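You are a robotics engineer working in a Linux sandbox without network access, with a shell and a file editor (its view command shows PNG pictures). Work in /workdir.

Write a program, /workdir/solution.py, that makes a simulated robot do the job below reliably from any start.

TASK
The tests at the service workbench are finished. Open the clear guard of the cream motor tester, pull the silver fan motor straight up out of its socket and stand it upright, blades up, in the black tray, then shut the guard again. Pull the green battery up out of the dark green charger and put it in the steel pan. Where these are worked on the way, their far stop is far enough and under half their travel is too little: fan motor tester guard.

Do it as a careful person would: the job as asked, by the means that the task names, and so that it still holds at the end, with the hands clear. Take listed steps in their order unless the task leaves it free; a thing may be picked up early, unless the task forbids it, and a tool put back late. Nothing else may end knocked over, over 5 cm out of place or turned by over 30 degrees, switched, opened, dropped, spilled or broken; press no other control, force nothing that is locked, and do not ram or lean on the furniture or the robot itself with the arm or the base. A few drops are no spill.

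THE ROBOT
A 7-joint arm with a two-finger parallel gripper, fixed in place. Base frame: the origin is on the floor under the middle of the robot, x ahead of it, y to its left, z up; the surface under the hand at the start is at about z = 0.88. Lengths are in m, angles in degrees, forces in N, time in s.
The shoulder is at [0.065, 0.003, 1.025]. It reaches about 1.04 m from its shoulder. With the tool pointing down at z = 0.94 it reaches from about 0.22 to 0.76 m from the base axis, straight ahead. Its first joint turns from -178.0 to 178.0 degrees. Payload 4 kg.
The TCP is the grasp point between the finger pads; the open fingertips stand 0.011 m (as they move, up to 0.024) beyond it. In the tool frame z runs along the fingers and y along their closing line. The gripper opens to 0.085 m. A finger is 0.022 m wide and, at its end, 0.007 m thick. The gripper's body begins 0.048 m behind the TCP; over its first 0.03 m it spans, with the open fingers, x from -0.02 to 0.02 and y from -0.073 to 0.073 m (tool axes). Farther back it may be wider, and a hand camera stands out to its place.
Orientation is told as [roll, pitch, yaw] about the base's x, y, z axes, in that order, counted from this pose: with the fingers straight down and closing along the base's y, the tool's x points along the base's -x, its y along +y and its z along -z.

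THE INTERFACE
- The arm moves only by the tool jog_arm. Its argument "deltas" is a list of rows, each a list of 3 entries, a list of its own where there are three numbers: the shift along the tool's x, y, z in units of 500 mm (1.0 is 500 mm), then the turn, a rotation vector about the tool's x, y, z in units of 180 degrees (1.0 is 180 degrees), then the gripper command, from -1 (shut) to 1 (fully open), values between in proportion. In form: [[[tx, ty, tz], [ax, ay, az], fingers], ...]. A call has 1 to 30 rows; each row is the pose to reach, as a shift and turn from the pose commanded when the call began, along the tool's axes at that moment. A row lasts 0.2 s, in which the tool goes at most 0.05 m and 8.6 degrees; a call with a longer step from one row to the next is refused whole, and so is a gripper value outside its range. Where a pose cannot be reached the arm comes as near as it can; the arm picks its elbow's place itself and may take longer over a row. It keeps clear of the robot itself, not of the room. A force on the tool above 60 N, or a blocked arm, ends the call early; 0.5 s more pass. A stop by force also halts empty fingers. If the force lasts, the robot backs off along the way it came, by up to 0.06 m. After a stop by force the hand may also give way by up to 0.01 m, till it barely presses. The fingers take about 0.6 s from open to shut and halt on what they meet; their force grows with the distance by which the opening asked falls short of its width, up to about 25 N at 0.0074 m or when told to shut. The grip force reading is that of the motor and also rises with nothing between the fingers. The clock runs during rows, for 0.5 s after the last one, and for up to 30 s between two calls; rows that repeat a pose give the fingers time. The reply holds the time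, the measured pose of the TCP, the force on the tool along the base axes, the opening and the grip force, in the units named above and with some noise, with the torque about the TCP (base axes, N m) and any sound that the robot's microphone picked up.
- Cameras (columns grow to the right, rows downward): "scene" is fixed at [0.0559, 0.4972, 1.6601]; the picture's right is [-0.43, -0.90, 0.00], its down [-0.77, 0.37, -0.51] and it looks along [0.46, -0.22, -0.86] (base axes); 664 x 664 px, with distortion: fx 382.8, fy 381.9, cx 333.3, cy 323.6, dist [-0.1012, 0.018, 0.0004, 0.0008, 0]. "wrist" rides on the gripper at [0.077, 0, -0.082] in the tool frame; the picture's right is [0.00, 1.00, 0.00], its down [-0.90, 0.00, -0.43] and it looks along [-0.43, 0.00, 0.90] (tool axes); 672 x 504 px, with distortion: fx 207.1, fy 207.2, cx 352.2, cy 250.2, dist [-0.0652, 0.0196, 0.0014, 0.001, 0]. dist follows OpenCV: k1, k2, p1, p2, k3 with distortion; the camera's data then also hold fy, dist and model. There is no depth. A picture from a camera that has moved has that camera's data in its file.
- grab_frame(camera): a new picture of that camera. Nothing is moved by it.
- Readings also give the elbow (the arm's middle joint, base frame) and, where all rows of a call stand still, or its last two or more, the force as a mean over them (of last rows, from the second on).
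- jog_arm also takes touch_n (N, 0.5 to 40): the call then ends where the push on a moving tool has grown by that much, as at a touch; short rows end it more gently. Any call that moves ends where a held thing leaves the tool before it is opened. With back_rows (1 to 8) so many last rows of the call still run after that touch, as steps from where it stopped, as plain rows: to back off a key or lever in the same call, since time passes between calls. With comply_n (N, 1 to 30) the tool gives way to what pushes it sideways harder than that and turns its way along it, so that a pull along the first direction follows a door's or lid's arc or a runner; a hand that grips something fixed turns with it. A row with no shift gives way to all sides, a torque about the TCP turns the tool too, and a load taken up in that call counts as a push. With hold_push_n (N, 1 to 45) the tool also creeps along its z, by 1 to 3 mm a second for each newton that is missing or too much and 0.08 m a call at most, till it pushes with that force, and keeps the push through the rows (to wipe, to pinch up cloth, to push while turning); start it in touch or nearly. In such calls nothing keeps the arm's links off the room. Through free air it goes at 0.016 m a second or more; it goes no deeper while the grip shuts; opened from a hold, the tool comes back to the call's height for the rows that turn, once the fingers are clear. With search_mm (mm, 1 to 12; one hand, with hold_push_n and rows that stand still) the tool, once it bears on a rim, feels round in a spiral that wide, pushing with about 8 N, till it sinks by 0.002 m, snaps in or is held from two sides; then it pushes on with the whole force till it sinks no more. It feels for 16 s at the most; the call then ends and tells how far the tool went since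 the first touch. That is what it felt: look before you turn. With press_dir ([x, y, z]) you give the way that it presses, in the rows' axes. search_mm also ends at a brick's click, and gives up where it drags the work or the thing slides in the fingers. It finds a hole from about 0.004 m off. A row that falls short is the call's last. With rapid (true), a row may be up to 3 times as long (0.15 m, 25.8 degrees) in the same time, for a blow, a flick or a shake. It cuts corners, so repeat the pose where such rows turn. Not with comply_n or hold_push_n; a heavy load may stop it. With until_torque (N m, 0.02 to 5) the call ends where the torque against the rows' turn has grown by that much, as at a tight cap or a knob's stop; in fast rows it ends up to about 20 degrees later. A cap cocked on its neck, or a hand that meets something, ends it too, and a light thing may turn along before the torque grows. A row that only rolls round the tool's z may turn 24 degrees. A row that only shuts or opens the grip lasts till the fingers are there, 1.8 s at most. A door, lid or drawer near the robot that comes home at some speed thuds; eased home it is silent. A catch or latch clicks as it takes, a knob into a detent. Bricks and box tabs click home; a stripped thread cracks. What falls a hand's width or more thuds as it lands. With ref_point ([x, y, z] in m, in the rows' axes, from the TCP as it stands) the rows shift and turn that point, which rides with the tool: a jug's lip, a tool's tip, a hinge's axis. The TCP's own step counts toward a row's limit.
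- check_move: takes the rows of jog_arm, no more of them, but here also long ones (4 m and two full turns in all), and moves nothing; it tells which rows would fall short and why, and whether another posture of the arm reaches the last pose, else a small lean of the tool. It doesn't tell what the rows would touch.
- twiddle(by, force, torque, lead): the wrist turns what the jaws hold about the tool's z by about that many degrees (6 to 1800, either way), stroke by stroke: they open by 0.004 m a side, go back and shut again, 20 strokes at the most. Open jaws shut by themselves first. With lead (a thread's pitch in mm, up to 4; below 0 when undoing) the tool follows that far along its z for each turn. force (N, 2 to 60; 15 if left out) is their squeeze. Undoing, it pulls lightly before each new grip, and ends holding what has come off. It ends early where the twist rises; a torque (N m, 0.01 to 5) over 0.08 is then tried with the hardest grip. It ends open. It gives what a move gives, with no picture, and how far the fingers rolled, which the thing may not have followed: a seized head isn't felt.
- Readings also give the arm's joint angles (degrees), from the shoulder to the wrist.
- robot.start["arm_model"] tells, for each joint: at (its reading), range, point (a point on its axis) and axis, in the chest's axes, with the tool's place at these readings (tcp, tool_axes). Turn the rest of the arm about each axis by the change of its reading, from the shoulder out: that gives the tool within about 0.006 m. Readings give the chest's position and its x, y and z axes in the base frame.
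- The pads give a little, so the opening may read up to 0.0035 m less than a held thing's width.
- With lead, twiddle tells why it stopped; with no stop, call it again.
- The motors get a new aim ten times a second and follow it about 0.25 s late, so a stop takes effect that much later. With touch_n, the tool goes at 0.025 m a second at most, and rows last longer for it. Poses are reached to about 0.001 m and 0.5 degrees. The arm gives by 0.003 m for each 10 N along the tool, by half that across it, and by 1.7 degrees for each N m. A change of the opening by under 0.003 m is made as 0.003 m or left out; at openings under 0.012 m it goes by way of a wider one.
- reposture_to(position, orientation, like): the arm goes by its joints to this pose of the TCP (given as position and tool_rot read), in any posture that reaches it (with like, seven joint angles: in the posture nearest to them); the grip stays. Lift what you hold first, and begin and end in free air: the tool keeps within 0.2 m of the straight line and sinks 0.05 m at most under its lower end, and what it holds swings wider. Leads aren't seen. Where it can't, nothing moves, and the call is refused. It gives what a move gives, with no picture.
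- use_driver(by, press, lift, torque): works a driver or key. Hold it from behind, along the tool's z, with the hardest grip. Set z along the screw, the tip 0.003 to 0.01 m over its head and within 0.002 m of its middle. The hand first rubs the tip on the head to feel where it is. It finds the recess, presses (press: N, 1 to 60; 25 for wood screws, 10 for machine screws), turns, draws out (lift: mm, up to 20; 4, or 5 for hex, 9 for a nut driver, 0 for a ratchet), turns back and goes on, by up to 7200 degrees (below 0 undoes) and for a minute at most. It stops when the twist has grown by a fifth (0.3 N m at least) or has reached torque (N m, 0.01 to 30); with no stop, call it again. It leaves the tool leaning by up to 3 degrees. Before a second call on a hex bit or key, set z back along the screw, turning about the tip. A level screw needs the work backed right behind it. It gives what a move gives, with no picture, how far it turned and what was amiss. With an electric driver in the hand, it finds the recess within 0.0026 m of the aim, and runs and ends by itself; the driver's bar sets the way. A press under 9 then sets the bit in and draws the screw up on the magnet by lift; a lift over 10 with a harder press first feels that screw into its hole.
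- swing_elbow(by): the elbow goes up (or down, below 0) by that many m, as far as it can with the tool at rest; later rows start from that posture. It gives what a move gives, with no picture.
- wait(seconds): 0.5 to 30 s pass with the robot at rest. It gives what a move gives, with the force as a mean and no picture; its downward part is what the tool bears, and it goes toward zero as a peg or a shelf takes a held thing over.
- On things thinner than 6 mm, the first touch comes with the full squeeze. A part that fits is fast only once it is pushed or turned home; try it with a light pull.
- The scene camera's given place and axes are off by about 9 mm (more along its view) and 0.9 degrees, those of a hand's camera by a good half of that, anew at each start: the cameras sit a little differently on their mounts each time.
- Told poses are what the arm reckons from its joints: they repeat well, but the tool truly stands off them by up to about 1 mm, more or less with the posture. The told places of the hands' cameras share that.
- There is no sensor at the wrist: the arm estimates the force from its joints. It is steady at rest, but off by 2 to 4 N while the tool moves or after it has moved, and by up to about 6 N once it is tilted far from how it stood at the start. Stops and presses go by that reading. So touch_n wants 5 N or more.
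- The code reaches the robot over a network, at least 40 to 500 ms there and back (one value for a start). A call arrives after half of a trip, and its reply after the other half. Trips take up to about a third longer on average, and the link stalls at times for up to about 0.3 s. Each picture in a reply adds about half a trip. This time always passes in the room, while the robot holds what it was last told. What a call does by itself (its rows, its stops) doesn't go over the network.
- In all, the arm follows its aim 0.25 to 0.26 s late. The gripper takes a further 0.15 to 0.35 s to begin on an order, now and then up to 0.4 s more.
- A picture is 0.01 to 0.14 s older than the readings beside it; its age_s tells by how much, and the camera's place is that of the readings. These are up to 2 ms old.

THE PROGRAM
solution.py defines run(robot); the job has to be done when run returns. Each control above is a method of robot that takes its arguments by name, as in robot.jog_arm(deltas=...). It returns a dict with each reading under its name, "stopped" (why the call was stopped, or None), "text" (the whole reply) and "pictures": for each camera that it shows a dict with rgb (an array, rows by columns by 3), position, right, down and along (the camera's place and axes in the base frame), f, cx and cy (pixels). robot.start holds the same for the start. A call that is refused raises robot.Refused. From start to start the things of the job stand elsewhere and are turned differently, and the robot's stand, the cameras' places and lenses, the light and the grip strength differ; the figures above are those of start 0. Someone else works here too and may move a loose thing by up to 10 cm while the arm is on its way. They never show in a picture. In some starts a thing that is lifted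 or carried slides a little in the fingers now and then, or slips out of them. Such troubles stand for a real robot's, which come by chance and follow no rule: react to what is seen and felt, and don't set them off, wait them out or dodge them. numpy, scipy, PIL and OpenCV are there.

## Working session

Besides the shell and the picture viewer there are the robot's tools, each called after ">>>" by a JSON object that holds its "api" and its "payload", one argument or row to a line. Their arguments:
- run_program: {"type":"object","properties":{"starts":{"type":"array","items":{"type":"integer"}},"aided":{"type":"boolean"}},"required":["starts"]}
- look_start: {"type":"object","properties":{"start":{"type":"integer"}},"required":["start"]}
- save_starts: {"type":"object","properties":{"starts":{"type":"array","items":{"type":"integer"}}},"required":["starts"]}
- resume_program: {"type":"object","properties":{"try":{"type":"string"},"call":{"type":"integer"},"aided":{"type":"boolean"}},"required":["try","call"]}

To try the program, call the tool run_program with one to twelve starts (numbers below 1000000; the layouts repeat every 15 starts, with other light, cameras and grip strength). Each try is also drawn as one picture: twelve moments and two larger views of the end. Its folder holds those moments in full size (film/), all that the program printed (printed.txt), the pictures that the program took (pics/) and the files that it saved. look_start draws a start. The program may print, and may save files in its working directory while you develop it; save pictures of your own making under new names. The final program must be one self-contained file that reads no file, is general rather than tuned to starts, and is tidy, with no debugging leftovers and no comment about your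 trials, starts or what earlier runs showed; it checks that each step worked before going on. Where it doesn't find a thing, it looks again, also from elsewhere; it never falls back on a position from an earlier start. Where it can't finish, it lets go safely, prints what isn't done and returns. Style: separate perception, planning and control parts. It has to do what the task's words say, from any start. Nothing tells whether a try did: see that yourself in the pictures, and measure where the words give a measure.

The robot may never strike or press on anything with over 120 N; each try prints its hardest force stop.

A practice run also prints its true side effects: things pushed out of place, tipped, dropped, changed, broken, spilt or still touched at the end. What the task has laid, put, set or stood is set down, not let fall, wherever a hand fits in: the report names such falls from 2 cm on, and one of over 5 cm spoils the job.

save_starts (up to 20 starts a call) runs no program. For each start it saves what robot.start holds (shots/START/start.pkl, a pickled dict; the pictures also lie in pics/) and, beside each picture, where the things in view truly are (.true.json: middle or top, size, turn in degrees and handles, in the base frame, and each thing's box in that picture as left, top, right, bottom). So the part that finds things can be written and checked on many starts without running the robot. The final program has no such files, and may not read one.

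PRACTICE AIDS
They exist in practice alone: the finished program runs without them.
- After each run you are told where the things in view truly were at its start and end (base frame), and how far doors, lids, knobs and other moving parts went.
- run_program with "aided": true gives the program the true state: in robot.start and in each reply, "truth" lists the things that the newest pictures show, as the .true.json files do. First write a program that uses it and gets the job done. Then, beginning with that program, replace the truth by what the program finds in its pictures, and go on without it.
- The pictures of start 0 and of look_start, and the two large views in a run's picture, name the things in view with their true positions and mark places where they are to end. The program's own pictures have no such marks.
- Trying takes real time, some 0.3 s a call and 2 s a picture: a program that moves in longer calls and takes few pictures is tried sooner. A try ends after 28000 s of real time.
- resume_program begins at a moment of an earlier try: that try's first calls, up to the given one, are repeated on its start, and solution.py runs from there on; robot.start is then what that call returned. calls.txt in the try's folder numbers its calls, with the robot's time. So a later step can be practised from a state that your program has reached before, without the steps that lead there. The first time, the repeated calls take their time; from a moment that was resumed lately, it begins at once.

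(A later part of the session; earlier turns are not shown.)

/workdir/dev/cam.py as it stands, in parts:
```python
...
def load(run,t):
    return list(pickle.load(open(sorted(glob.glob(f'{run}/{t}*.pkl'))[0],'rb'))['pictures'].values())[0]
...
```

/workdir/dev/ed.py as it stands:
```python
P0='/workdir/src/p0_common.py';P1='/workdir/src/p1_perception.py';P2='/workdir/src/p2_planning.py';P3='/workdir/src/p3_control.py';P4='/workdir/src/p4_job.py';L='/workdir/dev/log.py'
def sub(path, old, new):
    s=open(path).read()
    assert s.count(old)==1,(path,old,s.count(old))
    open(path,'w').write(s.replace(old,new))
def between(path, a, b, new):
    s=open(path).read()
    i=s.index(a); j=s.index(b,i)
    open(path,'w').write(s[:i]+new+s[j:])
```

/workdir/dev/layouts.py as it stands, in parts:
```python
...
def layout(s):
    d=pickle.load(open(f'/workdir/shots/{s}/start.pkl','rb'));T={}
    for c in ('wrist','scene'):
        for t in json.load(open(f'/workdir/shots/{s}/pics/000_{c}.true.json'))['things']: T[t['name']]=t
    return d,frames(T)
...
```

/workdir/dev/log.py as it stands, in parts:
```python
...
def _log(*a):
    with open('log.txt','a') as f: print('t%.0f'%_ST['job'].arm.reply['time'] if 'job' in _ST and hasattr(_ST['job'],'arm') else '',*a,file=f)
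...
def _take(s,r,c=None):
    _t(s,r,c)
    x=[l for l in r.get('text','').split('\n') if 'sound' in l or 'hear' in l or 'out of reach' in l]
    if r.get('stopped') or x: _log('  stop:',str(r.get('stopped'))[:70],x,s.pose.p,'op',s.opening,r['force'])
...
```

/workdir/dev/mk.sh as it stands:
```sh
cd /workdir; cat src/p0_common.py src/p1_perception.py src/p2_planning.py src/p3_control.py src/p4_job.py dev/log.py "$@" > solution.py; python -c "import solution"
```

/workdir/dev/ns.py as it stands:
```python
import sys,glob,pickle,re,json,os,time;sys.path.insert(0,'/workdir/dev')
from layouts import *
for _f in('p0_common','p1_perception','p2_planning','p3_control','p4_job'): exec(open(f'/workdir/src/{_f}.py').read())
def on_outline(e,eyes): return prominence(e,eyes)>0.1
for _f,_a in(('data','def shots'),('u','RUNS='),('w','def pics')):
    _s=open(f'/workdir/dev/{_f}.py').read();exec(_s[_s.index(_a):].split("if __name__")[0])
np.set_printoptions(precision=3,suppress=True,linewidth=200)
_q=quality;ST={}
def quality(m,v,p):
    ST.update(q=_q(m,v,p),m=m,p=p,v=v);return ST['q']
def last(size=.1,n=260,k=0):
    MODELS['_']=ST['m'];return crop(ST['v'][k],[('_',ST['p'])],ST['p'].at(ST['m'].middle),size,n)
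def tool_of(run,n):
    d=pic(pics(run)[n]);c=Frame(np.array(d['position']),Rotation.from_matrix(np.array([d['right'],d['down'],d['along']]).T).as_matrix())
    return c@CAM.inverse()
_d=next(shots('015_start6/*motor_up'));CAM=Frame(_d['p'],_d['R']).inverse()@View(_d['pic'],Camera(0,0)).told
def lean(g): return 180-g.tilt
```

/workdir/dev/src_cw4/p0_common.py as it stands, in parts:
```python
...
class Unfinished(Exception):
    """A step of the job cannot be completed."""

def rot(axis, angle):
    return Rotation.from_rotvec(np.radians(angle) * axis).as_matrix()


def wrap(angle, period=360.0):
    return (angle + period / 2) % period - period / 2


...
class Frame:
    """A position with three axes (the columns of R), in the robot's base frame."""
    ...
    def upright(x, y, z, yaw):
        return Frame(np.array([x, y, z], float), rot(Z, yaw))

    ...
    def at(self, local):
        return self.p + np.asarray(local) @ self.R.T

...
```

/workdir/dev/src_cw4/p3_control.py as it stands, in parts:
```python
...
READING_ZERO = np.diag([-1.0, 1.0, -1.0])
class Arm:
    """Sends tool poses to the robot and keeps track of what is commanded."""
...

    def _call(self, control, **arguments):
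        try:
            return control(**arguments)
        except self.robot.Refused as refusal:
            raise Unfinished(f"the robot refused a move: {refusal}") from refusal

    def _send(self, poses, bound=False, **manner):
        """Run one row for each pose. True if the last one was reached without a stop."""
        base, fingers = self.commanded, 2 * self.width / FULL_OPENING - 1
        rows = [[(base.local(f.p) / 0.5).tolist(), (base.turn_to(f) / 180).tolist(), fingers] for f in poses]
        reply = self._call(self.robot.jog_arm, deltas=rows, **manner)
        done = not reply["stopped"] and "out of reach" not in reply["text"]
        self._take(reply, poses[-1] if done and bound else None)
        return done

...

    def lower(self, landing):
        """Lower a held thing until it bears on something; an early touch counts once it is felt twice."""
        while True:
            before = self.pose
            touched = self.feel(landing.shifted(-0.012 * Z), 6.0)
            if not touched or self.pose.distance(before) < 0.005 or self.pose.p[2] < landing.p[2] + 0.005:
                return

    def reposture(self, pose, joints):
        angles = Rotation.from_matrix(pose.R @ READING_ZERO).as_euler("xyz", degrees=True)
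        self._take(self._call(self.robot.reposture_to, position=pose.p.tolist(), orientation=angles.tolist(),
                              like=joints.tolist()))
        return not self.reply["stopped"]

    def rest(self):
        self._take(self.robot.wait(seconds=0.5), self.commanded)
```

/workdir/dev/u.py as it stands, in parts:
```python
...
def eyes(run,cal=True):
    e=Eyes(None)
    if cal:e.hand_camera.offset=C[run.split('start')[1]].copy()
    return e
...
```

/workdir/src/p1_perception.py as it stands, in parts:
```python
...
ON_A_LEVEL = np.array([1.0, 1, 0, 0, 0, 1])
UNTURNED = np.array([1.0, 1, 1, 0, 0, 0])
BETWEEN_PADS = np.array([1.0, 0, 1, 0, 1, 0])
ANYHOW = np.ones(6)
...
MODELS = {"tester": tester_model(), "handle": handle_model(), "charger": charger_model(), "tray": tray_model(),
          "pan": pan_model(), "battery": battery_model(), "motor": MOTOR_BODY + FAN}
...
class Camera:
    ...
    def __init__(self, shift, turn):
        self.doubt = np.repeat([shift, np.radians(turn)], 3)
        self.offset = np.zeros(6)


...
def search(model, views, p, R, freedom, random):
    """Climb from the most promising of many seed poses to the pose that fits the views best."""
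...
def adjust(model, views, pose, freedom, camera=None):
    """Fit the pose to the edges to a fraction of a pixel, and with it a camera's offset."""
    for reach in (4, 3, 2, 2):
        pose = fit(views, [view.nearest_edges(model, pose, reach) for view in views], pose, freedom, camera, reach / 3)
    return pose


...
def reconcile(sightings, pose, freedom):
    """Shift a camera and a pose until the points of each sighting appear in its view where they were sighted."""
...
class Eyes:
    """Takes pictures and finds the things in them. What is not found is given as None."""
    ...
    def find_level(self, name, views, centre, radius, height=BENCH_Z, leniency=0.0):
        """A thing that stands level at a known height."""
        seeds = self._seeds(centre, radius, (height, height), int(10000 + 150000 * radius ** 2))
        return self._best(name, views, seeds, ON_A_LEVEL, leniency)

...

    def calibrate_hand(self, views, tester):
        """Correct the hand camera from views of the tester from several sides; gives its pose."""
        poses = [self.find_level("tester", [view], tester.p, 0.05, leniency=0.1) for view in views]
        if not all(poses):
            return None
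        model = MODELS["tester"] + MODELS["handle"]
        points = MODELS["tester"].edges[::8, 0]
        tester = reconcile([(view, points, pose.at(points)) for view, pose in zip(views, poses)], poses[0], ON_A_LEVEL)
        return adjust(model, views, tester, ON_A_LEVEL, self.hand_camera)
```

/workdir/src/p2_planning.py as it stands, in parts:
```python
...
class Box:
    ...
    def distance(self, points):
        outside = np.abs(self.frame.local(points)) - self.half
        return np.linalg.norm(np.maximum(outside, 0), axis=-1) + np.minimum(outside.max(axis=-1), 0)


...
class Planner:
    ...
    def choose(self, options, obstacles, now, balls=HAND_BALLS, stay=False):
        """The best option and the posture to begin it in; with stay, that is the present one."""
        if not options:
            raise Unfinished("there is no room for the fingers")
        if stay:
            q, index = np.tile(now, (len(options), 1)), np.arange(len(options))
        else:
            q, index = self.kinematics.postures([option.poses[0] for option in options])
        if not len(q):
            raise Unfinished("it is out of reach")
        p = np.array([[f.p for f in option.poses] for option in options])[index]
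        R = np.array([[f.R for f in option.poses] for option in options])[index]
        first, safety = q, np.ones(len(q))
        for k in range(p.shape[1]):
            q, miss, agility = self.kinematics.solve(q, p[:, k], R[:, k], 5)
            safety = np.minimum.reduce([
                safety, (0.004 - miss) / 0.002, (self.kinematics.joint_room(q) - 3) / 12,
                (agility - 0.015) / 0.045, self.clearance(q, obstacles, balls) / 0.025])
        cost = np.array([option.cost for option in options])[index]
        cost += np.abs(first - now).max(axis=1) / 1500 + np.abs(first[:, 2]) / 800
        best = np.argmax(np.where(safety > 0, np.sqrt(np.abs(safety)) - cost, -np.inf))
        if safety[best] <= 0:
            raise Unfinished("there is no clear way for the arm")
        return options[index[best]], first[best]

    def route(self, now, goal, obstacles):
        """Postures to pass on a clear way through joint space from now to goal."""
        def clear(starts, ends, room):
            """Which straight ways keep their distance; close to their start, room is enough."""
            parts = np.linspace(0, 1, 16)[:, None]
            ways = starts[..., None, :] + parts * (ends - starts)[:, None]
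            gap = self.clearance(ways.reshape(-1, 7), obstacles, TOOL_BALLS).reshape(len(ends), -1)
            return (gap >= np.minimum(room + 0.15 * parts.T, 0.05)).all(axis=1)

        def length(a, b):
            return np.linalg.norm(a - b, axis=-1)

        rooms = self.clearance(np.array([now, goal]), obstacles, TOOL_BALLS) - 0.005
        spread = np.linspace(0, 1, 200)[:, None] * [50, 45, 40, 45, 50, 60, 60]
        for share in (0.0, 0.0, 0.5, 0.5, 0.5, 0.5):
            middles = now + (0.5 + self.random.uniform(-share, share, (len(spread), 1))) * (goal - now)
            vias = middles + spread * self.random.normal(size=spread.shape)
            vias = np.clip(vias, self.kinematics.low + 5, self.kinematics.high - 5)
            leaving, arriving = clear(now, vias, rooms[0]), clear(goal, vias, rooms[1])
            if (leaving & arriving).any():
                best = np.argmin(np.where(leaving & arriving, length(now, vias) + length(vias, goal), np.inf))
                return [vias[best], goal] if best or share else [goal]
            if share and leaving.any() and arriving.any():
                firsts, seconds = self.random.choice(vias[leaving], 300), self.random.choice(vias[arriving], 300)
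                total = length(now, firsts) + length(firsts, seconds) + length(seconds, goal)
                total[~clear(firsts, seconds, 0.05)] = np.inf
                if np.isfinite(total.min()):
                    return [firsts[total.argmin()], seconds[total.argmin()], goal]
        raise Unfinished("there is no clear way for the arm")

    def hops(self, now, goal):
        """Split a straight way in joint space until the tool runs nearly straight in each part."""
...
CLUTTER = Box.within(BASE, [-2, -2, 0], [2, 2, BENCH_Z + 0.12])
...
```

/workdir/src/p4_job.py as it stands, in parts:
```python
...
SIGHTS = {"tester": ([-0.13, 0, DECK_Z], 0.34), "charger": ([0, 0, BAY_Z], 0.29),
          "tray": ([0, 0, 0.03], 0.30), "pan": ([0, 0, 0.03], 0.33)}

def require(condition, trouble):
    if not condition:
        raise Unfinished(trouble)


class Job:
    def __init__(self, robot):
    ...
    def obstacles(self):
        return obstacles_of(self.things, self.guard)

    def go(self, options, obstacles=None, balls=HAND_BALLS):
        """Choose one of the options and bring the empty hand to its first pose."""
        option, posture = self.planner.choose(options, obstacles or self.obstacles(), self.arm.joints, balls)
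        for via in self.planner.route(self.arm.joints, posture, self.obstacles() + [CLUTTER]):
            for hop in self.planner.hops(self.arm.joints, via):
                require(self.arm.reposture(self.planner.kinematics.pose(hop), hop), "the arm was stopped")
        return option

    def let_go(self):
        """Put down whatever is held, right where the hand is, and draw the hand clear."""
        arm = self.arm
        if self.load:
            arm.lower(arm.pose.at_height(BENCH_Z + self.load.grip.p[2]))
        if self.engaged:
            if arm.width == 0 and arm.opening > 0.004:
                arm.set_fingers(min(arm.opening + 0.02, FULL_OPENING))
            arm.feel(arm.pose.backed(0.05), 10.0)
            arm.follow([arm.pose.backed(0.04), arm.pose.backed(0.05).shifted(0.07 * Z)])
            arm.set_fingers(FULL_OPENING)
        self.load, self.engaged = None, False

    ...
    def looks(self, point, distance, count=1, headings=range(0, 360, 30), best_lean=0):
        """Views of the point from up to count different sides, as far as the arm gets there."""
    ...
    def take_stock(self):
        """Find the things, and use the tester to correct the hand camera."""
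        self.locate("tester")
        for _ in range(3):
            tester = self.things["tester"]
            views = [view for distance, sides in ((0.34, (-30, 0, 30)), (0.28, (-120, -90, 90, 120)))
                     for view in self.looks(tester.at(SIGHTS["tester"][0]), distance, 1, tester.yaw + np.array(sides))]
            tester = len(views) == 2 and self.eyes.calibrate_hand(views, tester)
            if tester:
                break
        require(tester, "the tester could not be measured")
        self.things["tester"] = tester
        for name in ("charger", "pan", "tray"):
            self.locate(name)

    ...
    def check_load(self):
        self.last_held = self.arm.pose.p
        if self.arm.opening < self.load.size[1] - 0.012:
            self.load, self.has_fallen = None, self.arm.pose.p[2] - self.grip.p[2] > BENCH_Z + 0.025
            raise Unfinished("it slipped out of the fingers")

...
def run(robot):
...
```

View /workdir/dev/v.png

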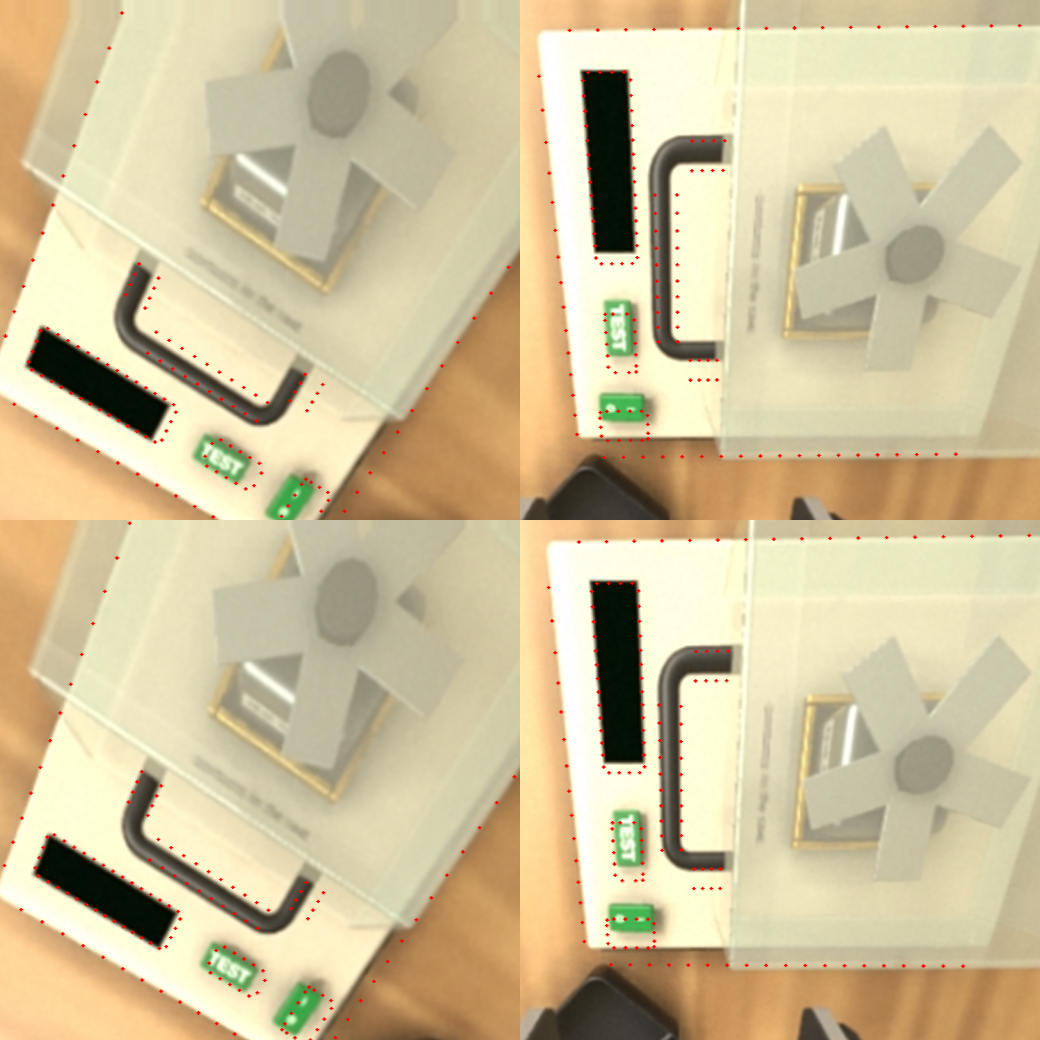

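```bash
cd /workdir/dev; cat layouts.py | cut -c1-200 | head -30; for f in ../runs/*/log.txt; do grep -H "calibrate_hand" $f | sed 's/.*runs\///; s/\/log.txt:t[0-9]* calibrate_hand \[2\] ([^)]*)//' ; done; for f in ../runs/033*/log.txt; do grep -B2 calibrate_hand $f | cut -c1-130; done
```

```text
import json,pickle,numpy as np
def layout(s):
    d=pickle.load(open(f'/workdir/shots/{s}/start.pkl','rb'));T={}
    for c in ('wrist','scene'):
        for t in json.load(open(f'/workdir/shots/{s}/pics/000_{c}.true.json'))['things']: T[t['name']]=t
    return d,frames(T)
def frames(T):
    o={}
    if 'fan motor tester guard' in T:
        g=T['fan motor tester guard'];a=g['axis'];yaw=np.degrees(np.arctan2(-a[0],a[1]));c,s=np.cos(np.radians(yaw)),np.sin(np.radians(yaw))
        o['tester']=(g['pivot'][0]-.106*c,g['pivot'][1]-.106*s,.88,yaw)
    for n,k in (('tray','tray'),('red pan','pan')):
        if n in T:o[k]=(*T[n]['top'][:2],.88,T[n]['yaw'])
    for n,k in (('tool battery','battery'),('fan motor','motor')):
        if n in T:o[k]=(*T[n]['centre'][:2],T[n]['foot_top_z'][0],T[n]['yaw']+90)
    return o
020_start10 -> ([0.526 0.46  0.88 ] y-0.0 t0.0) [-0.001  0.    -0.008  0.003 -0.001 -0.004]
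021_start0 -> ([0.575 0.509 0.88 ] y-0.4 t0.0) [ 0.001  0.    -0.006 -0.01   0.005 -0.003]
021_start12 -> ([ 0.412 -0.474  0.88 ] y-89.8 t0.0) [-0.003  0.001  0.004  0.003 -0.002 -0.001]
021_start5 -> ([0.525 0.461 0.88 ] y0.0 t0.0) [ 0.006  0.001  0.002 -0.003 -0.004 -0.001]
022_start13 -> ([0.575 0.461 0.88 ] y0.2 t0.0) [-0.007  0.    -0.001  0.004 -0.    -0.001]
022_start14 -> ([0.525 0.361 0.88 ] y0.4 t0.0) [ 0.007  0.    -0.001  0.004 -0.     0.001]
022_start16 -> ([ 0.46  -0.475  0.88 ] y-90.1 t0.0) [-0.004 -0.003  0.002 -0.001 -0.    -0.   ]
022_start17 -> ([ 0.46  -0.475  0.88 ] y-89.9 t0.0) [-0.001 -0.005  0.003 -0.003  0.002  0.001]
022_start18 -> ([0.576 0.459 0.88 ] y-0.0 t0.0) [-0.002 -0.002 -0.003  0.005 -0.007 -0.001]
022_start19 -> ([ 0.51  -0.475  0.88 ] y-90.1 t0.0) [ 0.003  0.002 -0.006  0.003  0.003  0.002]
023_start15 -> ([0.574 0.51  0.88 ] y0.3 t0.0) [-0.007  0.002 -0.007 -0.003  0.006  0.002]
023_start19 -> ([ 0.51  -0.475  0.88 ] y-90.1 t0.0) [ 0.003  0.002 -0.006  0.003  0.003  0.002]
023_start2 -> ([ 0.459 -0.474  0.88 ] y-90.4 t0.0) [-0.002 -0.001  0.01  -0.001  0.006  0.002]
023_start6 -> ([ 0.626 -0.118  0.88 ] y-45.0 t0.0) [ 0.004 -0.006  0.004  0.006  0.008  0.004]
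033_start20 -> ([0.525 0.46  0.88 ] y0.1 t0.0) [ 0.004 -0.     0.004 -0.003  0.004  0.002]
033_start21 -> ([ 0.625 -0.125  0.88 ] y-45.3 t0.0) [ 0.01  -0.005 -0.004 -0.    -0.018 -0.005]
033_start22 -> ([0.525 0.41  0.88 ] y-0.2 t0.0) [ 0.001  0.    -0.006 -0.004 -0.003 -0.001]
033_start23 -> ([0.525 0.459 0.88 ] y-0.3 t0.0) [ 0.006 -0.007 -0.005 -0.003 -0.016 -0.005]
t23 find_level tester [1] [0.519 0.465 0.88 ] 0.05 -> ([0.524 0.465 0.88 ] y-0.0 t0.0) q0.76 pic3
t23 find_level tester [1] [0.519 0.465 0.88 ] 0.05 -> ([0.519 0.465 0.88 ] y0.2 t0.0) q0.71 pic3
t23 calibrate_hand [2] ([0.519 0.465 0.88 ] y0.3 t0.0) -> ([0.525 0.46  0.88 ] y0.1 t0.0) [ 0.004 -0.     0.004 -0.003  0.004  0.0
t25 find_level tester [1] [ 0.624 -0.117  0.88 ] 0.05 -> ([ 0.62 -0.12  0.88] y-44.6 t0.0) q0.57 pic3
t25 find_level tester [1] [ 0.624 -0.117  0.88 ] 0.05 -> ([ 0.618 -0.126  0.88 ] y-44.8 t0.0) q0.55 raw([ 0.618 -0.126  0.88 ] y-4
t25 calibrate_hand [2] ([ 0.624 -0.117  0.88 ] y-45.1 t0.0) -> ([ 0.625 -0.125  0.88 ] y-45.3 t0.0) [ 0.01  -0.005 -0.004 -0.    -
t19 find_level tester [1] [0.524 0.411 0.88 ] 0.05 -> ([0.525 0.411 0.88 ] y-0.1 t0.0) q0.76 pic3
t19 find_level tester [1] [0.524 0.411 0.88 ] 0.05 -> ([0.526 0.406 0.88 ] y-0.1 t0.0) q0.74 pic3
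t19 calibrate_hand [2] ([0.524 0.411 0.88 ] y-0.0 t0.0) -> ([0.525 0.41  0.88 ] y-0.2 t0.0) [ 0.001  0.    -0.006 -0.004 -0.003 -0
t21 find_level tester [1] [0.524 0.449 0.88 ] 0.05 -> ([0.519 0.454 0.88 ] y0.0 t0.0) q0.72 pic3
t21 find_level tester [1] [0.524 0.449 0.88 ] 0.05 -> ([0.524 0.452 0.88 ] y-0.1 t0.0) q0.48 raw([0.524 0.452 0.88 ] y-0.1 t0.0) p
t21 calibrate_hand [2] ([0.524 0.449 0.88 ] y-0.1 t0.0) -> ([0.525 0.459 0.88 ] y-0.3 t0.0) [ 0.006 -0.007 -0.005 -0.003 -0.016 -0
```

```bash
cd /workdir/dev; python - <<'E'
from ed import *
sub(P1,'''UNTURNED = np.array([1.0, 1, 1, 0, 0, 0])
''','''UPRIGHT = np.array([1.0, 1, 1, 0, 0, 1])
UNTURNED = np.array([1.0, 1, 1, 0, 0, 0])
''')
s=open(P1).read();i=s.index('    def calibrate_hand(')
s=s[:i]+'''    def calibrate_hand(self, views, tester):
        """Correct the hand camera from views of the tester from several sides; gives the tester's pose."""
        model, sightings = MODELS["tester"] + MODELS["handle"], []
        points = model.edges[::8, 0]
        for view in views:
            p = tester.p + 0.012 * self.random.normal(size=(5000, 3))
            pose = search(model, [view], p, np.tile(tester.R, (len(p), 1, 1)), UPRIGHT, self.random)
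            sightings.append((view, points, adjust(model, [view], pose, UPRIGHT).at(points)))
        tester = adjust(model, views, reconcile(sightings, tester, ON_A_LEVEL), ON_A_LEVEL, self.hand_camera)
        return tester if min(quality(model, [view], tester) for view in views) > 0.6 else None


'''
open(P1,'w').write(s)
E
cat > c3.py <<'E'
from ns import *
from multiprocessing import Pool
RUNS=[os.path.basename(os.path.dirname(f)) for f in sorted(glob.glob('/workdir/runs/*/log.txt')) if 'calibrate_hand' in open(f).read()]
def one(run):
    t=open(f'/workdir/runs/{run}/log.txt').read()
    n=int(re.findall(r'pic(\d+)\n[^\n]*calibrate_hand',t)[0])
    T=Frame.upright(*layout(int(run.split('start')[1])%15)[1]['tester'])
    rng=np.random.default_rng(1);out=[];base=None
    for k in range(4):
        e=Eyes(None);V=[view(e,run,i) for i in(n-1,n)]
        if k:
            o=base-rng.normal(size=6)*[.005,.005,.008,.009,.009,.009]
            for v in V: v.told=v.told@Frame(o[:3],Rotation.from_rotvec(o[3:]).as_matrix())
        g=e.find_level('tester',V[:1],T.p,.05)
        if not g: out.append('noguess q%.2f'%ST['q']);continue
        r=e.calibrate_hand(V,g);p=ST['p'];m=ST['m']
        if not k: base=e.hand_camera.offset.copy()
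        out.append('%4.1f/%.1f q%.2f%s'%(1000*p.distance(T),abs(wrap(p.yaw-T.yaw)),min(quality(m,[v],p) for v in V),'' if r else '!'))
    return run,out,base
if __name__=='__main__':
    with Pool(2) as P:
        for r,o,b in P.imap(one,RUNS): print(r,*o,b,sep='  ',flush=True)
E
time OMP_NUM_THREADS=1 python c3.py
```

```text
020_start10   0.7/0.1 q0.66   0.7/0.2 q0.66   0.7/0.3 q0.66   0.7/0.0 q0.66  [-0.001 -0.    -0.008  0.002 -0.001 -0.004]
021_start0   0.7/0.4 q0.82   0.0/0.2 q0.82   0.4/0.0 q0.82   0.6/0.4 q0.81  [ 0.001  0.001 -0.006 -0.01   0.005 -0.003]
021_start12   2.1/0.2 q0.80   2.1/0.2 q0.80   2.6/0.5 q0.80   1.8/0.1 q0.80  [-0.003  0.001  0.004  0.003 -0.002 -0.001]
021_start5   0.7/0.0 q0.80   0.8/0.0 q0.80   1.3/0.3 q0.80   0.4/0.1 q0.80  [ 0.006  0.001  0.002 -0.003 -0.004 -0.001]
022_start13   0.7/0.2 q0.77   0.8/0.2 q0.77   1.3/0.4 q0.77   0.4/0.0 q0.77  [-0.007  0.    -0.001  0.004 -0.    -0.001]
022_start14   1.4/0.4 q0.75   1.6/0.5 q0.74   2.0/0.7 q0.75   1.1/0.3 q0.75  [ 0.007  0.    -0.001  0.005  0.     0.001]
022_start16   0.5/0.1 q0.79   0.4/0.1 q0.79   0.7/0.2 q0.79   0.6/0.2 q0.79  [-0.004 -0.003  0.002 -0.001 -0.    -0.   ]
022_start17   0.3/0.1 q0.77   0.2/0.2 q0.77   0.4/0.4 q0.77   0.6/0.0 q0.77  [-0.001 -0.005  0.003 -0.003  0.002  0.001]
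022_start18   0.8/0.0 q0.80   0.8/0.1 q0.80   0.6/0.1 q0.80   1.2/0.3 q0.80  [-0.002 -0.002 -0.003  0.005 -0.008 -0.001]
022_start19   0.2/0.1 q0.72   0.1/0.1 q0.72   0.6/0.1 q0.71   0.5/0.3 q0.72  [ 0.003  0.002 -0.006  0.003  0.004  0.002]
023_start15   0.9/0.3 q0.79   1.0/0.4 q0.79   1.2/0.5 q0.79   1.1/0.2 q0.80  [-0.007  0.002 -0.007 -0.003  0.006  0.001]
023_start19   0.2/0.1 q0.71   0.1/0.1 q0.70   0.6/0.1 q0.70   0.5/0.3 q0.70  [ 0.003  0.002 -0.006  0.003  0.003  0.002]
023_start2   1.8/0.4 q0.78   1.7/0.3 q0.78   1.3/0.1 q0.78   2.1/0.5 q0.78  [-0.002 -0.002  0.01  -0.004  0.006  0.002]
023_start6   0.6/0.0 q0.81   0.7/0.1 q0.80   0.9/0.3 q0.81   0.7/0.1 q0.80  [ 0.004 -0.006  0.004  0.006  0.008  0.004]
033_start20   0.5/0.1 q0.76   0.7/0.1 q0.76   1.1/0.3 q0.77   0.3/0.1 q0.76  [ 0.004 -0.     0.004 -0.003  0.004  0.002]
033_start21   0.4/0.1 q0.74   0.5/0.1 q0.74   0.9/0.4 q0.74   0.5/0.0 q0.74  [ 0.003  0.001 -0.02  -0.009 -0.002 -0.001]
033_start22   0.2/0.2 q0.79   0.2/0.1 q0.79   0.6/0.1 q0.79   0.4/0.3 q0.79  [ 0.001  0.    -0.006 -0.004 -0.003 -0.001]
033_start23   0.3/0.1 q0.67   0.4/0.0 q0.67   1.0/0.2 q0.67   0.1/0.2 q0.67  [ 0.003  0.001 -0.011  0.01  -0.002 -0.   ]
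real	0m54.028s
user	1m27.613s
sys	0m0.937s
```

```bash
cd /workdir/dev; python - <<'E'
from ed import *
sub(P1,'''        self.doubt = np.repeat([shift, np.radians(turn)], 3)
''','''        self.doubt = np.array([shift, shift, 2 * shift, *np.radians([turn] * 3)])
''')
sub(P1,'for view in views) > 0.6 else None','for view in views) > 0.55 else None')
between(P4,'''        for _ in range(3):
            tester = self.things["tester"]''','''        require(tester, "the tester could not''','''        rough = self.things["tester"]
        for farther in (0.0, -0.04, 0.04):
            views = self.looks(rough.at(SIGHTS["tester"][0]), 0.34 + farther, 1, rough.yaw + np.array([-30, 0, 30]))
            views += self.looks(rough.at(SIGHTS["tester"][0]), 0.28 + farther, 1,
                                rough.yaw + np.array([-120, -90, 90, 120]))
            tester = len(views) == 2 and self.eyes.calibrate_hand(views, rough)
            if tester:
                break
''')
E
cd ..; for r in 20 22; do echo == $r; cut -c1-170 runs/033_start$r/log.txt | grep -v "route\|__init__\|choose cost" | sed -n '11,$p'; done
```

```text
== 20
t41 find_level tray [1] [0.2  0.43 0.88] 0.15 -> ([0.203 0.432 0.88 ] y101.6 t0.0) q0.77 pic6
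t53 guard_angle -> 0.5 q0.89
t78 guard_angle -> 94.5 q0.91
t83 find_level tray [1] [0.203 0.432 0.88 ] 0.15 -> ([0.203 0.432 0.88 ] y101.6 t0.0) q0.76 pic9
t104 find_near motor [2] ([0.525 0.46  0.93 ] y0.1 t0.0) 0.01 -> ([0.525 0.46  0.931] y-4.2 t0.8) q0.73 pic11
t116 take Grasp -> None op 0.0741 tcp [0.499 0.46  1.002]
t118 motor_grip -> ([-0.036  0.     0.041] y0.0 t122.9) q0.60
t120 measure_swing -> -6.923362132772411 op 0.0741 tcp [0.5   0.46  1.011]
t123   stop: stopped in row 9: the held thing left the tool; the commanded pose is  [] [0.357 0.492 1.012] op 0.0261 [-2.0, 1.6, -1.8]
t123 carry RAISED it slipped out of the fingers
t132 let_go -> None op 0.0852 tcp [0.267 0.485 1.125]
t165 find_loose motor [3] [0.357 0.492 0.93 ] 0.15 -> ([0.454 0.473 0.937] y-170.9 t11.6) q0.69 pic15
t188 choose RAISED it is out of reach 16
t188 find_loose motor [5] [0.446 0.473 0.973] 0.02 -> ([0.452 0.473 0.938] y100.6 t10.7) q0.67 pic17
t188 seek motor [0.357 0.492 1.012] -> [2] op 0.0852 tcp [0.293 0.473 1.059]
t199 find_level tray [1] [0.203 0.432 0.88 ] 0.15 -> ([0.202 0.432 0.88 ] y101.6 t0.0) q0.81 pic18
t211 find_near motor [2] ([0.452 0.473 0.938] y100.6 t10.7) 0.01 -> ([0.452 0.474 0.938] y-169.0 t10.6) q0.69 pic20
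t225 take Grasp -> None op 0.0741 tcp [0.422 0.468 1.001]
t226 motor_grip -> ([-0.027  0.     0.033] y0.0 t106.1) q0.69
t229 measure_swing -> 9.912264006548824 op 0.0741 tcp [0.422 0.469 1.017]
t233 carry function -> ([0.206 0.433 0.884] y11.6 t0.0) op 0.0741 tcp [0.181 0.427 1.016]
t234 motor_grip -> ([-0.045  0.     0.047] y180.0 t87.6) q0.71
t238 measure_swing -> 28.415227406679378 op 0.0741 tcp [0.181 0.428 1.051]
t239 motor_grip -> ([-0.045  0.     0.048] y180.0 t87.6) q0.69
t239 measure_swing -> 28.415227406679378 op 0.0741 tcp [0.181 0.428 1.05 ]
t242 motor_grip -> ([-0.045  0.     0.048] y180.0 t87.6) q0.69
t242 measure_swing -> 28.415227406679378 op 0.0741 tcp [0.181 0.428 1.051]
t247   stop: stopped in row 13: the held thing left the tool; the commanded pose is [] [0.402 0.494 1.051] op 0.0633 [-1.0, 0.3, -0.1]
t247 carry RAISED the arm was stopped while it carried it
t250   stop: stopped in row 10: the force on the tool changed by as much as was ask [] [0.403 0.494 1.024] op 0.0 [-0.6, 0.5, 1.0]
t252   stop: stopped in row 3: the force on the tool changed by as much as was aske [] [0.403 0.494 1.024] op 0.0 [-0.2, 0.3, 0.9]
t252 lower ([0.402 0.494 0.912] y0.0 t116.2) -> None [0.403 0.494 1.024]
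t259 let_go -> None op 0.0852 tcp [0.312 0.494 1.137]
t297 find_loose motor [3] [0.402 0.494 0.93 ] 0.15 -> ([0.421 0.488 0.93 ] y-16.5 t0.6) q0.73 pic27
t329 find_loose motor [6] [0.421 0.488 0.967] 0.02 -> ([0.421 0.488 0.93 ] y-15.4 t0.3) q0.73 pic30
t329 seek motor [0.402 0.494 1.051] -> [2] op 0.0852 tcp [0.463 0.512 1.136]
t329 find_level tray [6] [0.202 0.432 0.88 ] 0.11 -> ([0.205 0.433 0.88 ] y101.8 t0.0) q0.53 raw([0.205 0.433 0.88 ] y101.8 t0.0) pic30
t329 motor_stands ([0.421 0.488 0.93 ] y-15.4 t0.3) [6] -> False op 0.0852 tcp [0.463 0.512 1.136]
t340 find_level tray [1] [0.202 0.432 0.88 ] 0.15 -> ([0.202 0.433 0.88 ] y-78.2 t0.0) q0.76 pic31
t363 find_near motor [2] ([0.421 0.488 0.93 ] y-15.4 t0.3) 0.01 -> ([0.421 0.488 0.931] y-10.5 t0.2) q0.70 pic33
t375 take Grasp -> None op 0.0744 tcp [0.396 0.495 1.001]
t377 motor_grip -> ([-0.026  0.     0.032] y0.0 t113.8) q0.66
t377 measure_swing -> -1.4210854715202004e-14 op 0.0744 tcp [0.396 0.495 1.   ]
t382 carry function -> ([0.206 0.433 0.884] y11.8 t0.0) op 0.0744 tcp [0.181 0.429 1.001]
t383 motor_grip -> ([-0.027  0.     0.033] y0.0 t115.1) q0.67
t383 measure_swing -> -1.4210854715202004e-14 op 0.0744 tcp [0.181 0.429 1.001]
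t390   stop: stopped in row 14: the force on the tool changed by as much as was ask [] [0.186 0.429 0.926] op 0.0741 [-2.9, 0.0, -7.8]
t390 lower ([0.186 0.429 0.923] y11.8 t123.0) -> None [0.186 0.429 0.926]
t392 set_down [1] 0.015 -> True op 0.0852 tcp [0.186 0.43  0.926]
t402 find_near motor [2] ([0.206 0.433 0.884] y11.8 t0.0) 0.03 -> ([0.186 0.435 0.884] y-77.0 t0.3) q0.75 pic37
t402 find_level tray [2] [0.202 0.433 0.88 ] 0.11 -> ([0.201 0.431 0.88 ] y-78.8 t0.0) q0.61 pic37
t402 motor_stands ([0.186 0.435 0.884] y-77.0 t0.3) [2] -> True op 0.0852 tcp [0.11  0.414 1.053]
t414 guard_angle -> 95.5 q0.86
t440 guard_angle -> -0.5 q0.82
t454 find_level charger [1] [0.65  0.103 0.88 ] 0.15 -> ([0.65  0.104 0.88 ] y0.0 t0.0) q0.59 pic40
t454 find_level battery [1] [0.63  0.054 0.88 ] 0.1 0.9400000000000001 -> ([0.65  0.104 0.94 ] y179.9 t0.0) q0.92 pic40
t460 find_level pan [1] [0.336 0.167 0.88 ] 0.15 -> ([0.336 0.167 0.88 ] y-23.3 t0.0) q0.80 pic41
t467 find_near battery [1] ([0.65  0.104 0.94 ] y179.9 t0.0) 0.01 -> ([0.652 0.107 0.94 ] y-0.6 t8.2) q0.91 pic42
t479 take Grasp -> None op 0.0480 tcp [0.65  0.104 1.012]
t483 carry function -> ([0.336 0.167 0.884] y-0.1 t0.0) op 0.0480 tcp [0.336 0.167 1.012]
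t485 find_level pan [1] [0.336 0.167 0.88 ] 0.13 -> ([0.337 0.167 0.88 ] y156.8 t0.0) q0.72 pic43
t485 carry_to_pan ([0.    0.    0.025] y180.0 t0.0) -> ([0.336 0.167 0.884] y-0.1 t0.0) op 0.0480 tcp [0.336 0.166 1.013]
t491   stop: stopped in row 14: the force on the tool changed by as much as was ask [] [0.336 0.168 0.922] op 0.048 [-1.5, -0.4, -2.5]
t491 lower ([0.336 0.167 0.92 ] y-0.1 t168.0) -> None [0.336 0.168 0.922]
t493 set_down [1] 0.038 -> True op 0.0705 tcp [0.336 0.168 0.922]
t514 find_loose battery [2] [0.336 0.167 0.884] 0.06 -> ([0.337 0.167 0.906] y0.2 t1.8) q0.80 pic45
t514 find_level pan [2] [0.336 0.167 0.88 ] 0.11 -> ([0.336 0.167 0.88 ] y156.7 t0.0) q0.67 pic45
t514 battery_lies ([0.337 0.167 0.906] y0.2 t1.8) [2] -> True op 0.0852 tcp [0.268 0.286 1.059]
== 22
t35 find_level tray [1] [0.202 0.373 0.88 ] 0.15 -> ([0.21  0.376 0.88 ] y6.5 t0.0) q0.74 pic6
t46 guard_angle -> 0.0 q0.94
t67 guard_angle -> 94.75 q0.96
t72 find_level tray [1] [0.21  0.376 0.88 ] 0.15 -> ([0.209 0.376 0.88 ] y6.7 t0.0) q0.73 pic9
t88 find_near motor [2] ([0.525 0.41  0.93 ] y-0.2 t0.0) 0.01 -> ([0.525 0.41  0.931] y-7.3 t1.0) q0.73 pic11
t99 take Grasp -> None op 0.0739 tcp [0.5   0.41  1.002]
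t100 motor_grip -> ([-0.026  0.     0.032] y0.0 t117.0) q0.66
t100 measure_swing -> -1.4210854715202004e-14 op 0.0739 tcp [0.5   0.41  1.002]
t107 carry function -> ([0.208 0.38  0.884] y112.7 t0.0) op 0.0739 tcp [0.217 0.356 1.002]
t108 motor_grip -> ([-0.037  0.     0.042] y0.0 t91.4) q0.64
t111 measure_swing -> 24.633381038442238 op 0.0739 tcp [0.218 0.356 1.041]
t112 motor_grip -> ([-0.04   0.     0.033] y180.0 t73.3) q0.57
t112 measure_swing -> 42.68633364209627 op 0.0739 tcp [0.218 0.356 1.041]
t114 motor_grip -> ([-0.04   0.     0.033] y180.0 t73.4) q0.57
t114 measure_swing -> 42.68633364209627 op 0.0739 tcp [0.218 0.356 1.041]
t118 carry function -> ([0.427 0.445 0.93 ] y89.8 t0.0) op 0.0739 tcp [0.428 0.419 1.04 ]
t119 motor_grip -> ([-0.038  0.     0.043] y180.0 t88.3) q0.59
t119 measure_swing -> 27.722126069168368 op 0.0739 tcp [0.428 0.419 1.04 ]
t126   stop: stopped in row 15: the force on the tool changed by as much as was ask [] [0.427 0.427 1.002] op 0.0739 [-0.5, 0.7, -1.0]
t126 lower ([0.427 0.428 1.003] y89.8 t116.0) -> None [0.427 0.427 1.002]
t131 set_down [8] 0.015 -> True op 0.0851 tcp [0.427 0.401 0.981]
t139 let_go -> None op 0.0851 tcp [0.427 0.338 1.1  ]
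t162 find_loose motor [3] [0.427 0.427 0.93 ] 0.15 -> ([0.429 0.435 0.93 ] y2.4 t0.5) q0.73 pic21
t189 find_loose motor [6] [0.429 0.435 0.967] 0.02 -> ([0.428 0.436 0.931] y2.3 t0.3) q0.74 pic24
t189 seek motor [0.427 0.427 1.002] -> [2] op 0.0851 tcp [0.43  0.483 1.137]
t189 find_level tray [6] [0.209 0.376 0.88 ] 0.11 -> ([0.214 0.377 0.88 ] y-172.9 t0.0) q0.50 raw([0.214 0.377 0.88 ] y-172.9 t0.0) pic24
t189 motor_stands ([0.428 0.436 0.931] y2.3 t0.3) [6] -> False op 0.0851 tcp [0.43  0.483 1.137]
t198 find_level tray [1] [0.209 0.376 0.88 ] 0.15 -> ([0.21  0.376 0.88 ] y-173.2 t0.0) q0.75 pic25
t216 find_near motor [2] ([0.428 0.436 0.931] y2.3 t0.3) 0.01 -> ([0.428 0.436 0.93 ] y5.3 t0.4) q0.72 pic27
t227 take Grasp -> None op 0.0739 tcp [0.429 0.409 1.001]
t228 motor_grip -> ([-0.028  0.     0.035] y0.0 t116.4) q0.67
t228 measure_swing -> -1.4210854715202004e-14 op 0.0739 tcp [0.429 0.41  1.002]
t232 carry function -> ([0.21  0.38  0.884] y112.8 t0.0) op 0.0739 tcp [0.22  0.357 1.002]
t233 motor_grip -> ([-0.028  0.     0.034] y0.0 t116.0) q0.66
t233 measure_swing -> -1.4210854715202004e-14 op 0.0739 tcp [0.22  0.357 1.001]
t239   stop: stopped in row 14: the force on the tool changed by as much as was ask [] [0.218 0.361 0.926] op 0.0739 [-0.3, 1.7, -3.2]
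t239 lower ([0.218 0.361 0.923] y112.8 t123.0) -> None [0.218 0.361 0.926]
t241 set_down [1] 0.015 -> True op 0.0851 tcp [0.218 0.361 0.925]
t249 find_near motor [2] ([0.21  0.38  0.884] y112.8 t0.0) 0.03 -> ([0.206 0.373 0.884] y-75.6 t0.5) q0.70 pic31
t249 find_level tray [2] [0.21  0.376 0.88 ] 0.11 -> ([0.209 0.378 0.88 ] y9.7 t0.0) q0.38 raw([0.209 0.378 0.88 ] y9.7 t0.0) pic31
t249 motor_stands ([0.206 0.373 0.884] y-75.6 t0.5) [2] -> True op 0.0851 tcp [0.248 0.288 1.055]
t249 let_go -> None op 0.0851 tcp [0.248 0.288 1.055]
t253 guard_angle -> None q-0.02
t262 guard_angle -> 95.5 q0.83
t266 guard_angle -> 94.75 q0.97
t287 guard_angle -> 0.0 q0.94
t294 find_level charger [1] [0.65  0.055 0.88 ] 0.15 -> ([0.65  0.054 0.88 ] y-0.2 t0.0) q0.63 pic36
t294 find_level battery [1] [0.63  0.005 0.88 ] 0.1 0.9400000000000001 -> ([0.65  0.055 0.94 ] y179.1 t0.0) q0.92 pic36
t299 find_level pan [1] [0.317 0.042 0.88 ] 0.15 -> ([0.317 0.041 0.88 ] y-148.2 t0.0) q0.79 pic37
t309 find_near battery [1] ([0.65  0.055 0.94 ] y179.1 t0.0) 0.01 -> ([0.652 0.057 0.94 ] y-0.9 t8.4) q0.91 pic38
t319 take Grasp -> None op 0.0480 tcp [0.651 0.056 1.012]
t324 carry function -> ([0.317 0.041 0.884] y-90.9 t0.0) op 0.0480 tcp [0.317 0.043 1.013]
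t325 find_level pan [1] [0.317 0.041 0.88 ] 0.13 -> ([0.313 0.048 0.88 ] y31.9 t0.0) q0.65 pic39
t325 carry_to_pan ([0.    0.    0.025] y-180.0 t0.0) -> ([0.317 0.041 0.884] y-90.9 t0.0) op 0.0480 tcp [0.318 0.042 1.012]
t329   stop: stopped in row 9: the force on the tool changed by as much as was aske [] [0.317 0.041 0.939] op 0.048 [-0.9, 1.2, -1.5]
t330   stop: stopped in row 3: the force on the tool changed by as much as was aske [] [0.318 0.041 0.939] op 0.048 [0.1, 0.8, -1.7]
t330 lower ([0.317 0.041 0.92 ] y-90.9 t168.0) -> None [0.318 0.041 0.939]
t332 set_down [1] 0.038 -> True op 0.0704 tcp [0.318 0.041 0.939]
t347 find_loose battery [2] [0.317 0.041 0.884] 0.06 -> ([0.318 0.041 0.905] y88.4 t1.7) q0.81 pic41
t347 find_level pan [2] [0.317 0.041 0.88 ] 0.11 -> ([0.316 0.042 0.88 ] y-148.4 t0.0) q0.64 pic41
t347 battery_lies ([0.318 0.041 0.905] y88.4 t1.7) [2] -> True op 0.0851 tcp [0.181 0.041 1.059]
```

```bash
cd /workdir/dev; python w.py 2 0.9 033_start20:35,36 033_start22:29,30; grep -n "" ../runs/033_start20/calls.txt | sed -n '158,172p' | cut -c1-200; ls ../runs/033_start20/film
```

```text
158:158 376.7 s wait
159:159 377.1 s grab_frame
160:160 381.6 s jog_arm
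161:161 383.0 s wait
162:162 383.4 s grab_frame
163:163 386.4 s jog_arm
164:164 390.1 s jog_arm
165:165 391.6 s jog_arm
166:166 395.2 s jog_arm
167:167 396.7 s jog_arm
168:168 398.0 s wait
169:169 398.5 s grab_frame
170:170 400.7 s jog_arm
171:171 402.1 s wait
172:172 402.4 s grab_frame
00_0s.png
01_27s.png
02_53s.png
03_78s.png
04_102s.png
05_130s.png
06_165s.png
07_207s.png
08_263s.png
09_339s.png
10_418s.png
11_514s.png
```

View /workdir/dev/v.png

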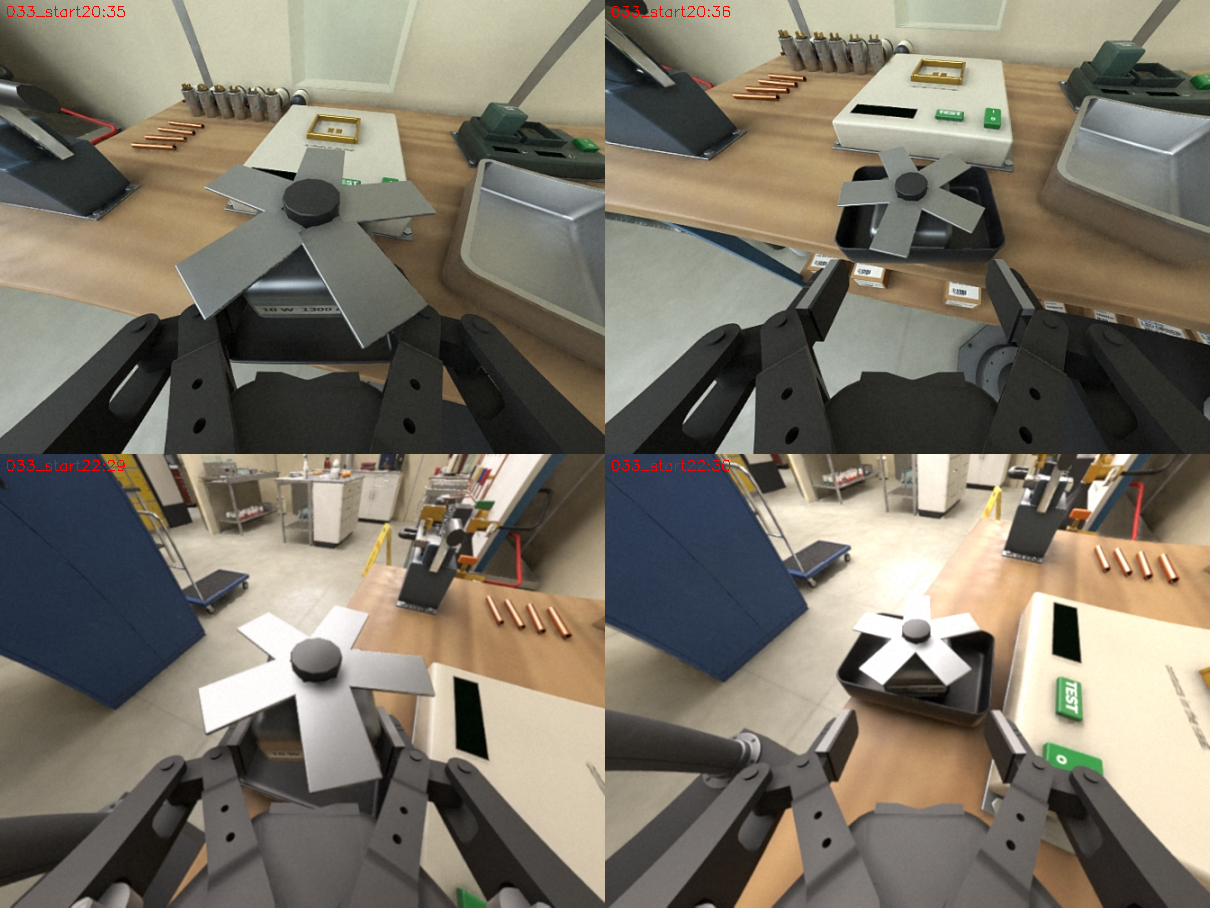

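```bash
cd /workdir/dev; python - <<'E'
from ed import *
sub(P2,'''    def route(self, now, goal, obstacles):
        """Postures to pass on a clear way through joint space from now to goal."""''','''    def route(self, now, goal, obstacles, detour):
        """Postures to pass on a clear way through joint space from now to goal; detour (0 to 1) bends the way."""''')
sub(P2,'spread = np.linspace(0, 1, 200)[:, None]','spread = np.linspace(detour, 1, 200)[:, None]')
sub(P2,'if best or share else [goal]','if best or share or detour else [goal]')
between(P3,'    def _call(','    def _send(','')
sub(P3,'''        reply = self._call(self.robot.jog_arm, deltas=rows, **manner)
''','''        try:
            reply = self.robot.jog_arm(deltas=rows, **manner)
        except self.robot.Refused as refusal:
            raise Unfinished(f"the robot refused a move: {refusal}") from refusal
''')
between(P3,'    def reposture(','    def rest(','''    def reposture(self, pose, joints):
        """Go to the pose by the joints. False if the robot finds no way there."""
        angles = Rotation.from_matrix(pose.R @ READING_ZERO).as_euler("xyz", degrees=True)
        try:
            reply = self.robot.reposture_to(position=pose.p.tolist(), orientation=angles.tolist(), like=joints.tolist())
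        except self.robot.Refused:
            return False
        self._take(reply)
        require(not reply["stopped"], "the arm was stopped")
        return True

''')
sub(P3,'''    def lower(self, landing):''','''    def has_lost(self, width):
        return self.opening < width - 0.012 or "left the tool" in (self.reply["stopped"] or "")

    def lower(self, landing):''')
sub(P4,'if self.arm.opening < self.load.size[1] - 0.012:','if self.arm.has_lost(self.load.size[1]):')
sub(P4,'''def require(condition, trouble):
    if not condition:
        raise Unfinished(trouble)


''','')
sub(P0,'''def rot(axis, angle):''','''def require(condition, trouble):
    if not condition:
        raise Unfinished(trouble)


def rot(axis, angle):''')
between(P4,'''        option, posture = self.planner.choose(options, obstacles or''','    def let_go(','''        arm, planner = self.arm, self.planner
        option, posture = planner.choose(options, obstacles or self.obstacles(), arm.joints, balls)
        for detour in (0.0, 0.3, 0.6, 0.9):
            vias = planner.route(arm.joints, posture, self.obstacles() + [CLUTTER], detour)
            if all(arm.reposture(planner.kinematics.pose(hop), hop)
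                   for via in vias for hop in planner.hops(arm.joints, via)):
                return option
        raise Unfinished("the arm found no way there")

''')
sub(P2,'''        if not options:
            raise Unfinished("there is no room for the fingers")
''','''        require(options, "there is no room for the fingers")
''')
sub(P2,'''        if not len(q):
            raise Unfinished("it is out of reach")
''','''        require(len(q), "it is out of reach")
''')
sub(P2,'''        if safety[best] <= 0:
            raise Unfinished("there is no clear way for the arm")
''','''        require(safety[best] > 0, "there is no clear way for the arm")
''')
s=open(L).read()
s+='''_r=Arm.reposture
def _rep(s,p,j):
    r=_r(s,p,j)
    if not r: _log('REFUSED',s.joints,'->',j,s.pose.p,p.p)
    return r
Arm.reposture=_rep
'''
open(L,'w').write(s)
E
cd ..; grep -h "left the tool" runs/*/log.txt | cut -c1-170 | tail -20; sh dev/mk.sh; awk 'length>120' src/*.py
```

```text
t219   stop: stopped in row 11: the held thing left the tool; the commanded pose is [] [ 0.516 -0.188  1.006] op 0.0581 [2.1, 1.6, -0.3]
t316   stop: stopped in row 9: the held thing left the tool; the commanded pose is  [] [ 0.518 -0.192  0.997] op 0.0241 [1.7, 0.0, 1.2]
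t318   stop: stopped in row 3: the held thing left the tool; the commanded pose is  [] [ 0.519 -0.193  1.004] op 0.0 [0.8, 0.8, 0.8]
t299   stop: stopped in row 9: the held thing left the tool; the commanded pose is  [] [ 0.137 -0.501  0.997] op 0.0035 [1.2, 0.4, -1.6]
t123   stop: stopped in row 9: the held thing left the tool; the commanded pose is  [] [0.357 0.492 1.012] op 0.0261 [-2.0, 1.6, -1.8]
t247   stop: stopped in row 13: the held thing left the tool; the commanded pose is [] [0.402 0.494 1.051] op 0.0633 [-1.0, 0.3, -0.1]
```

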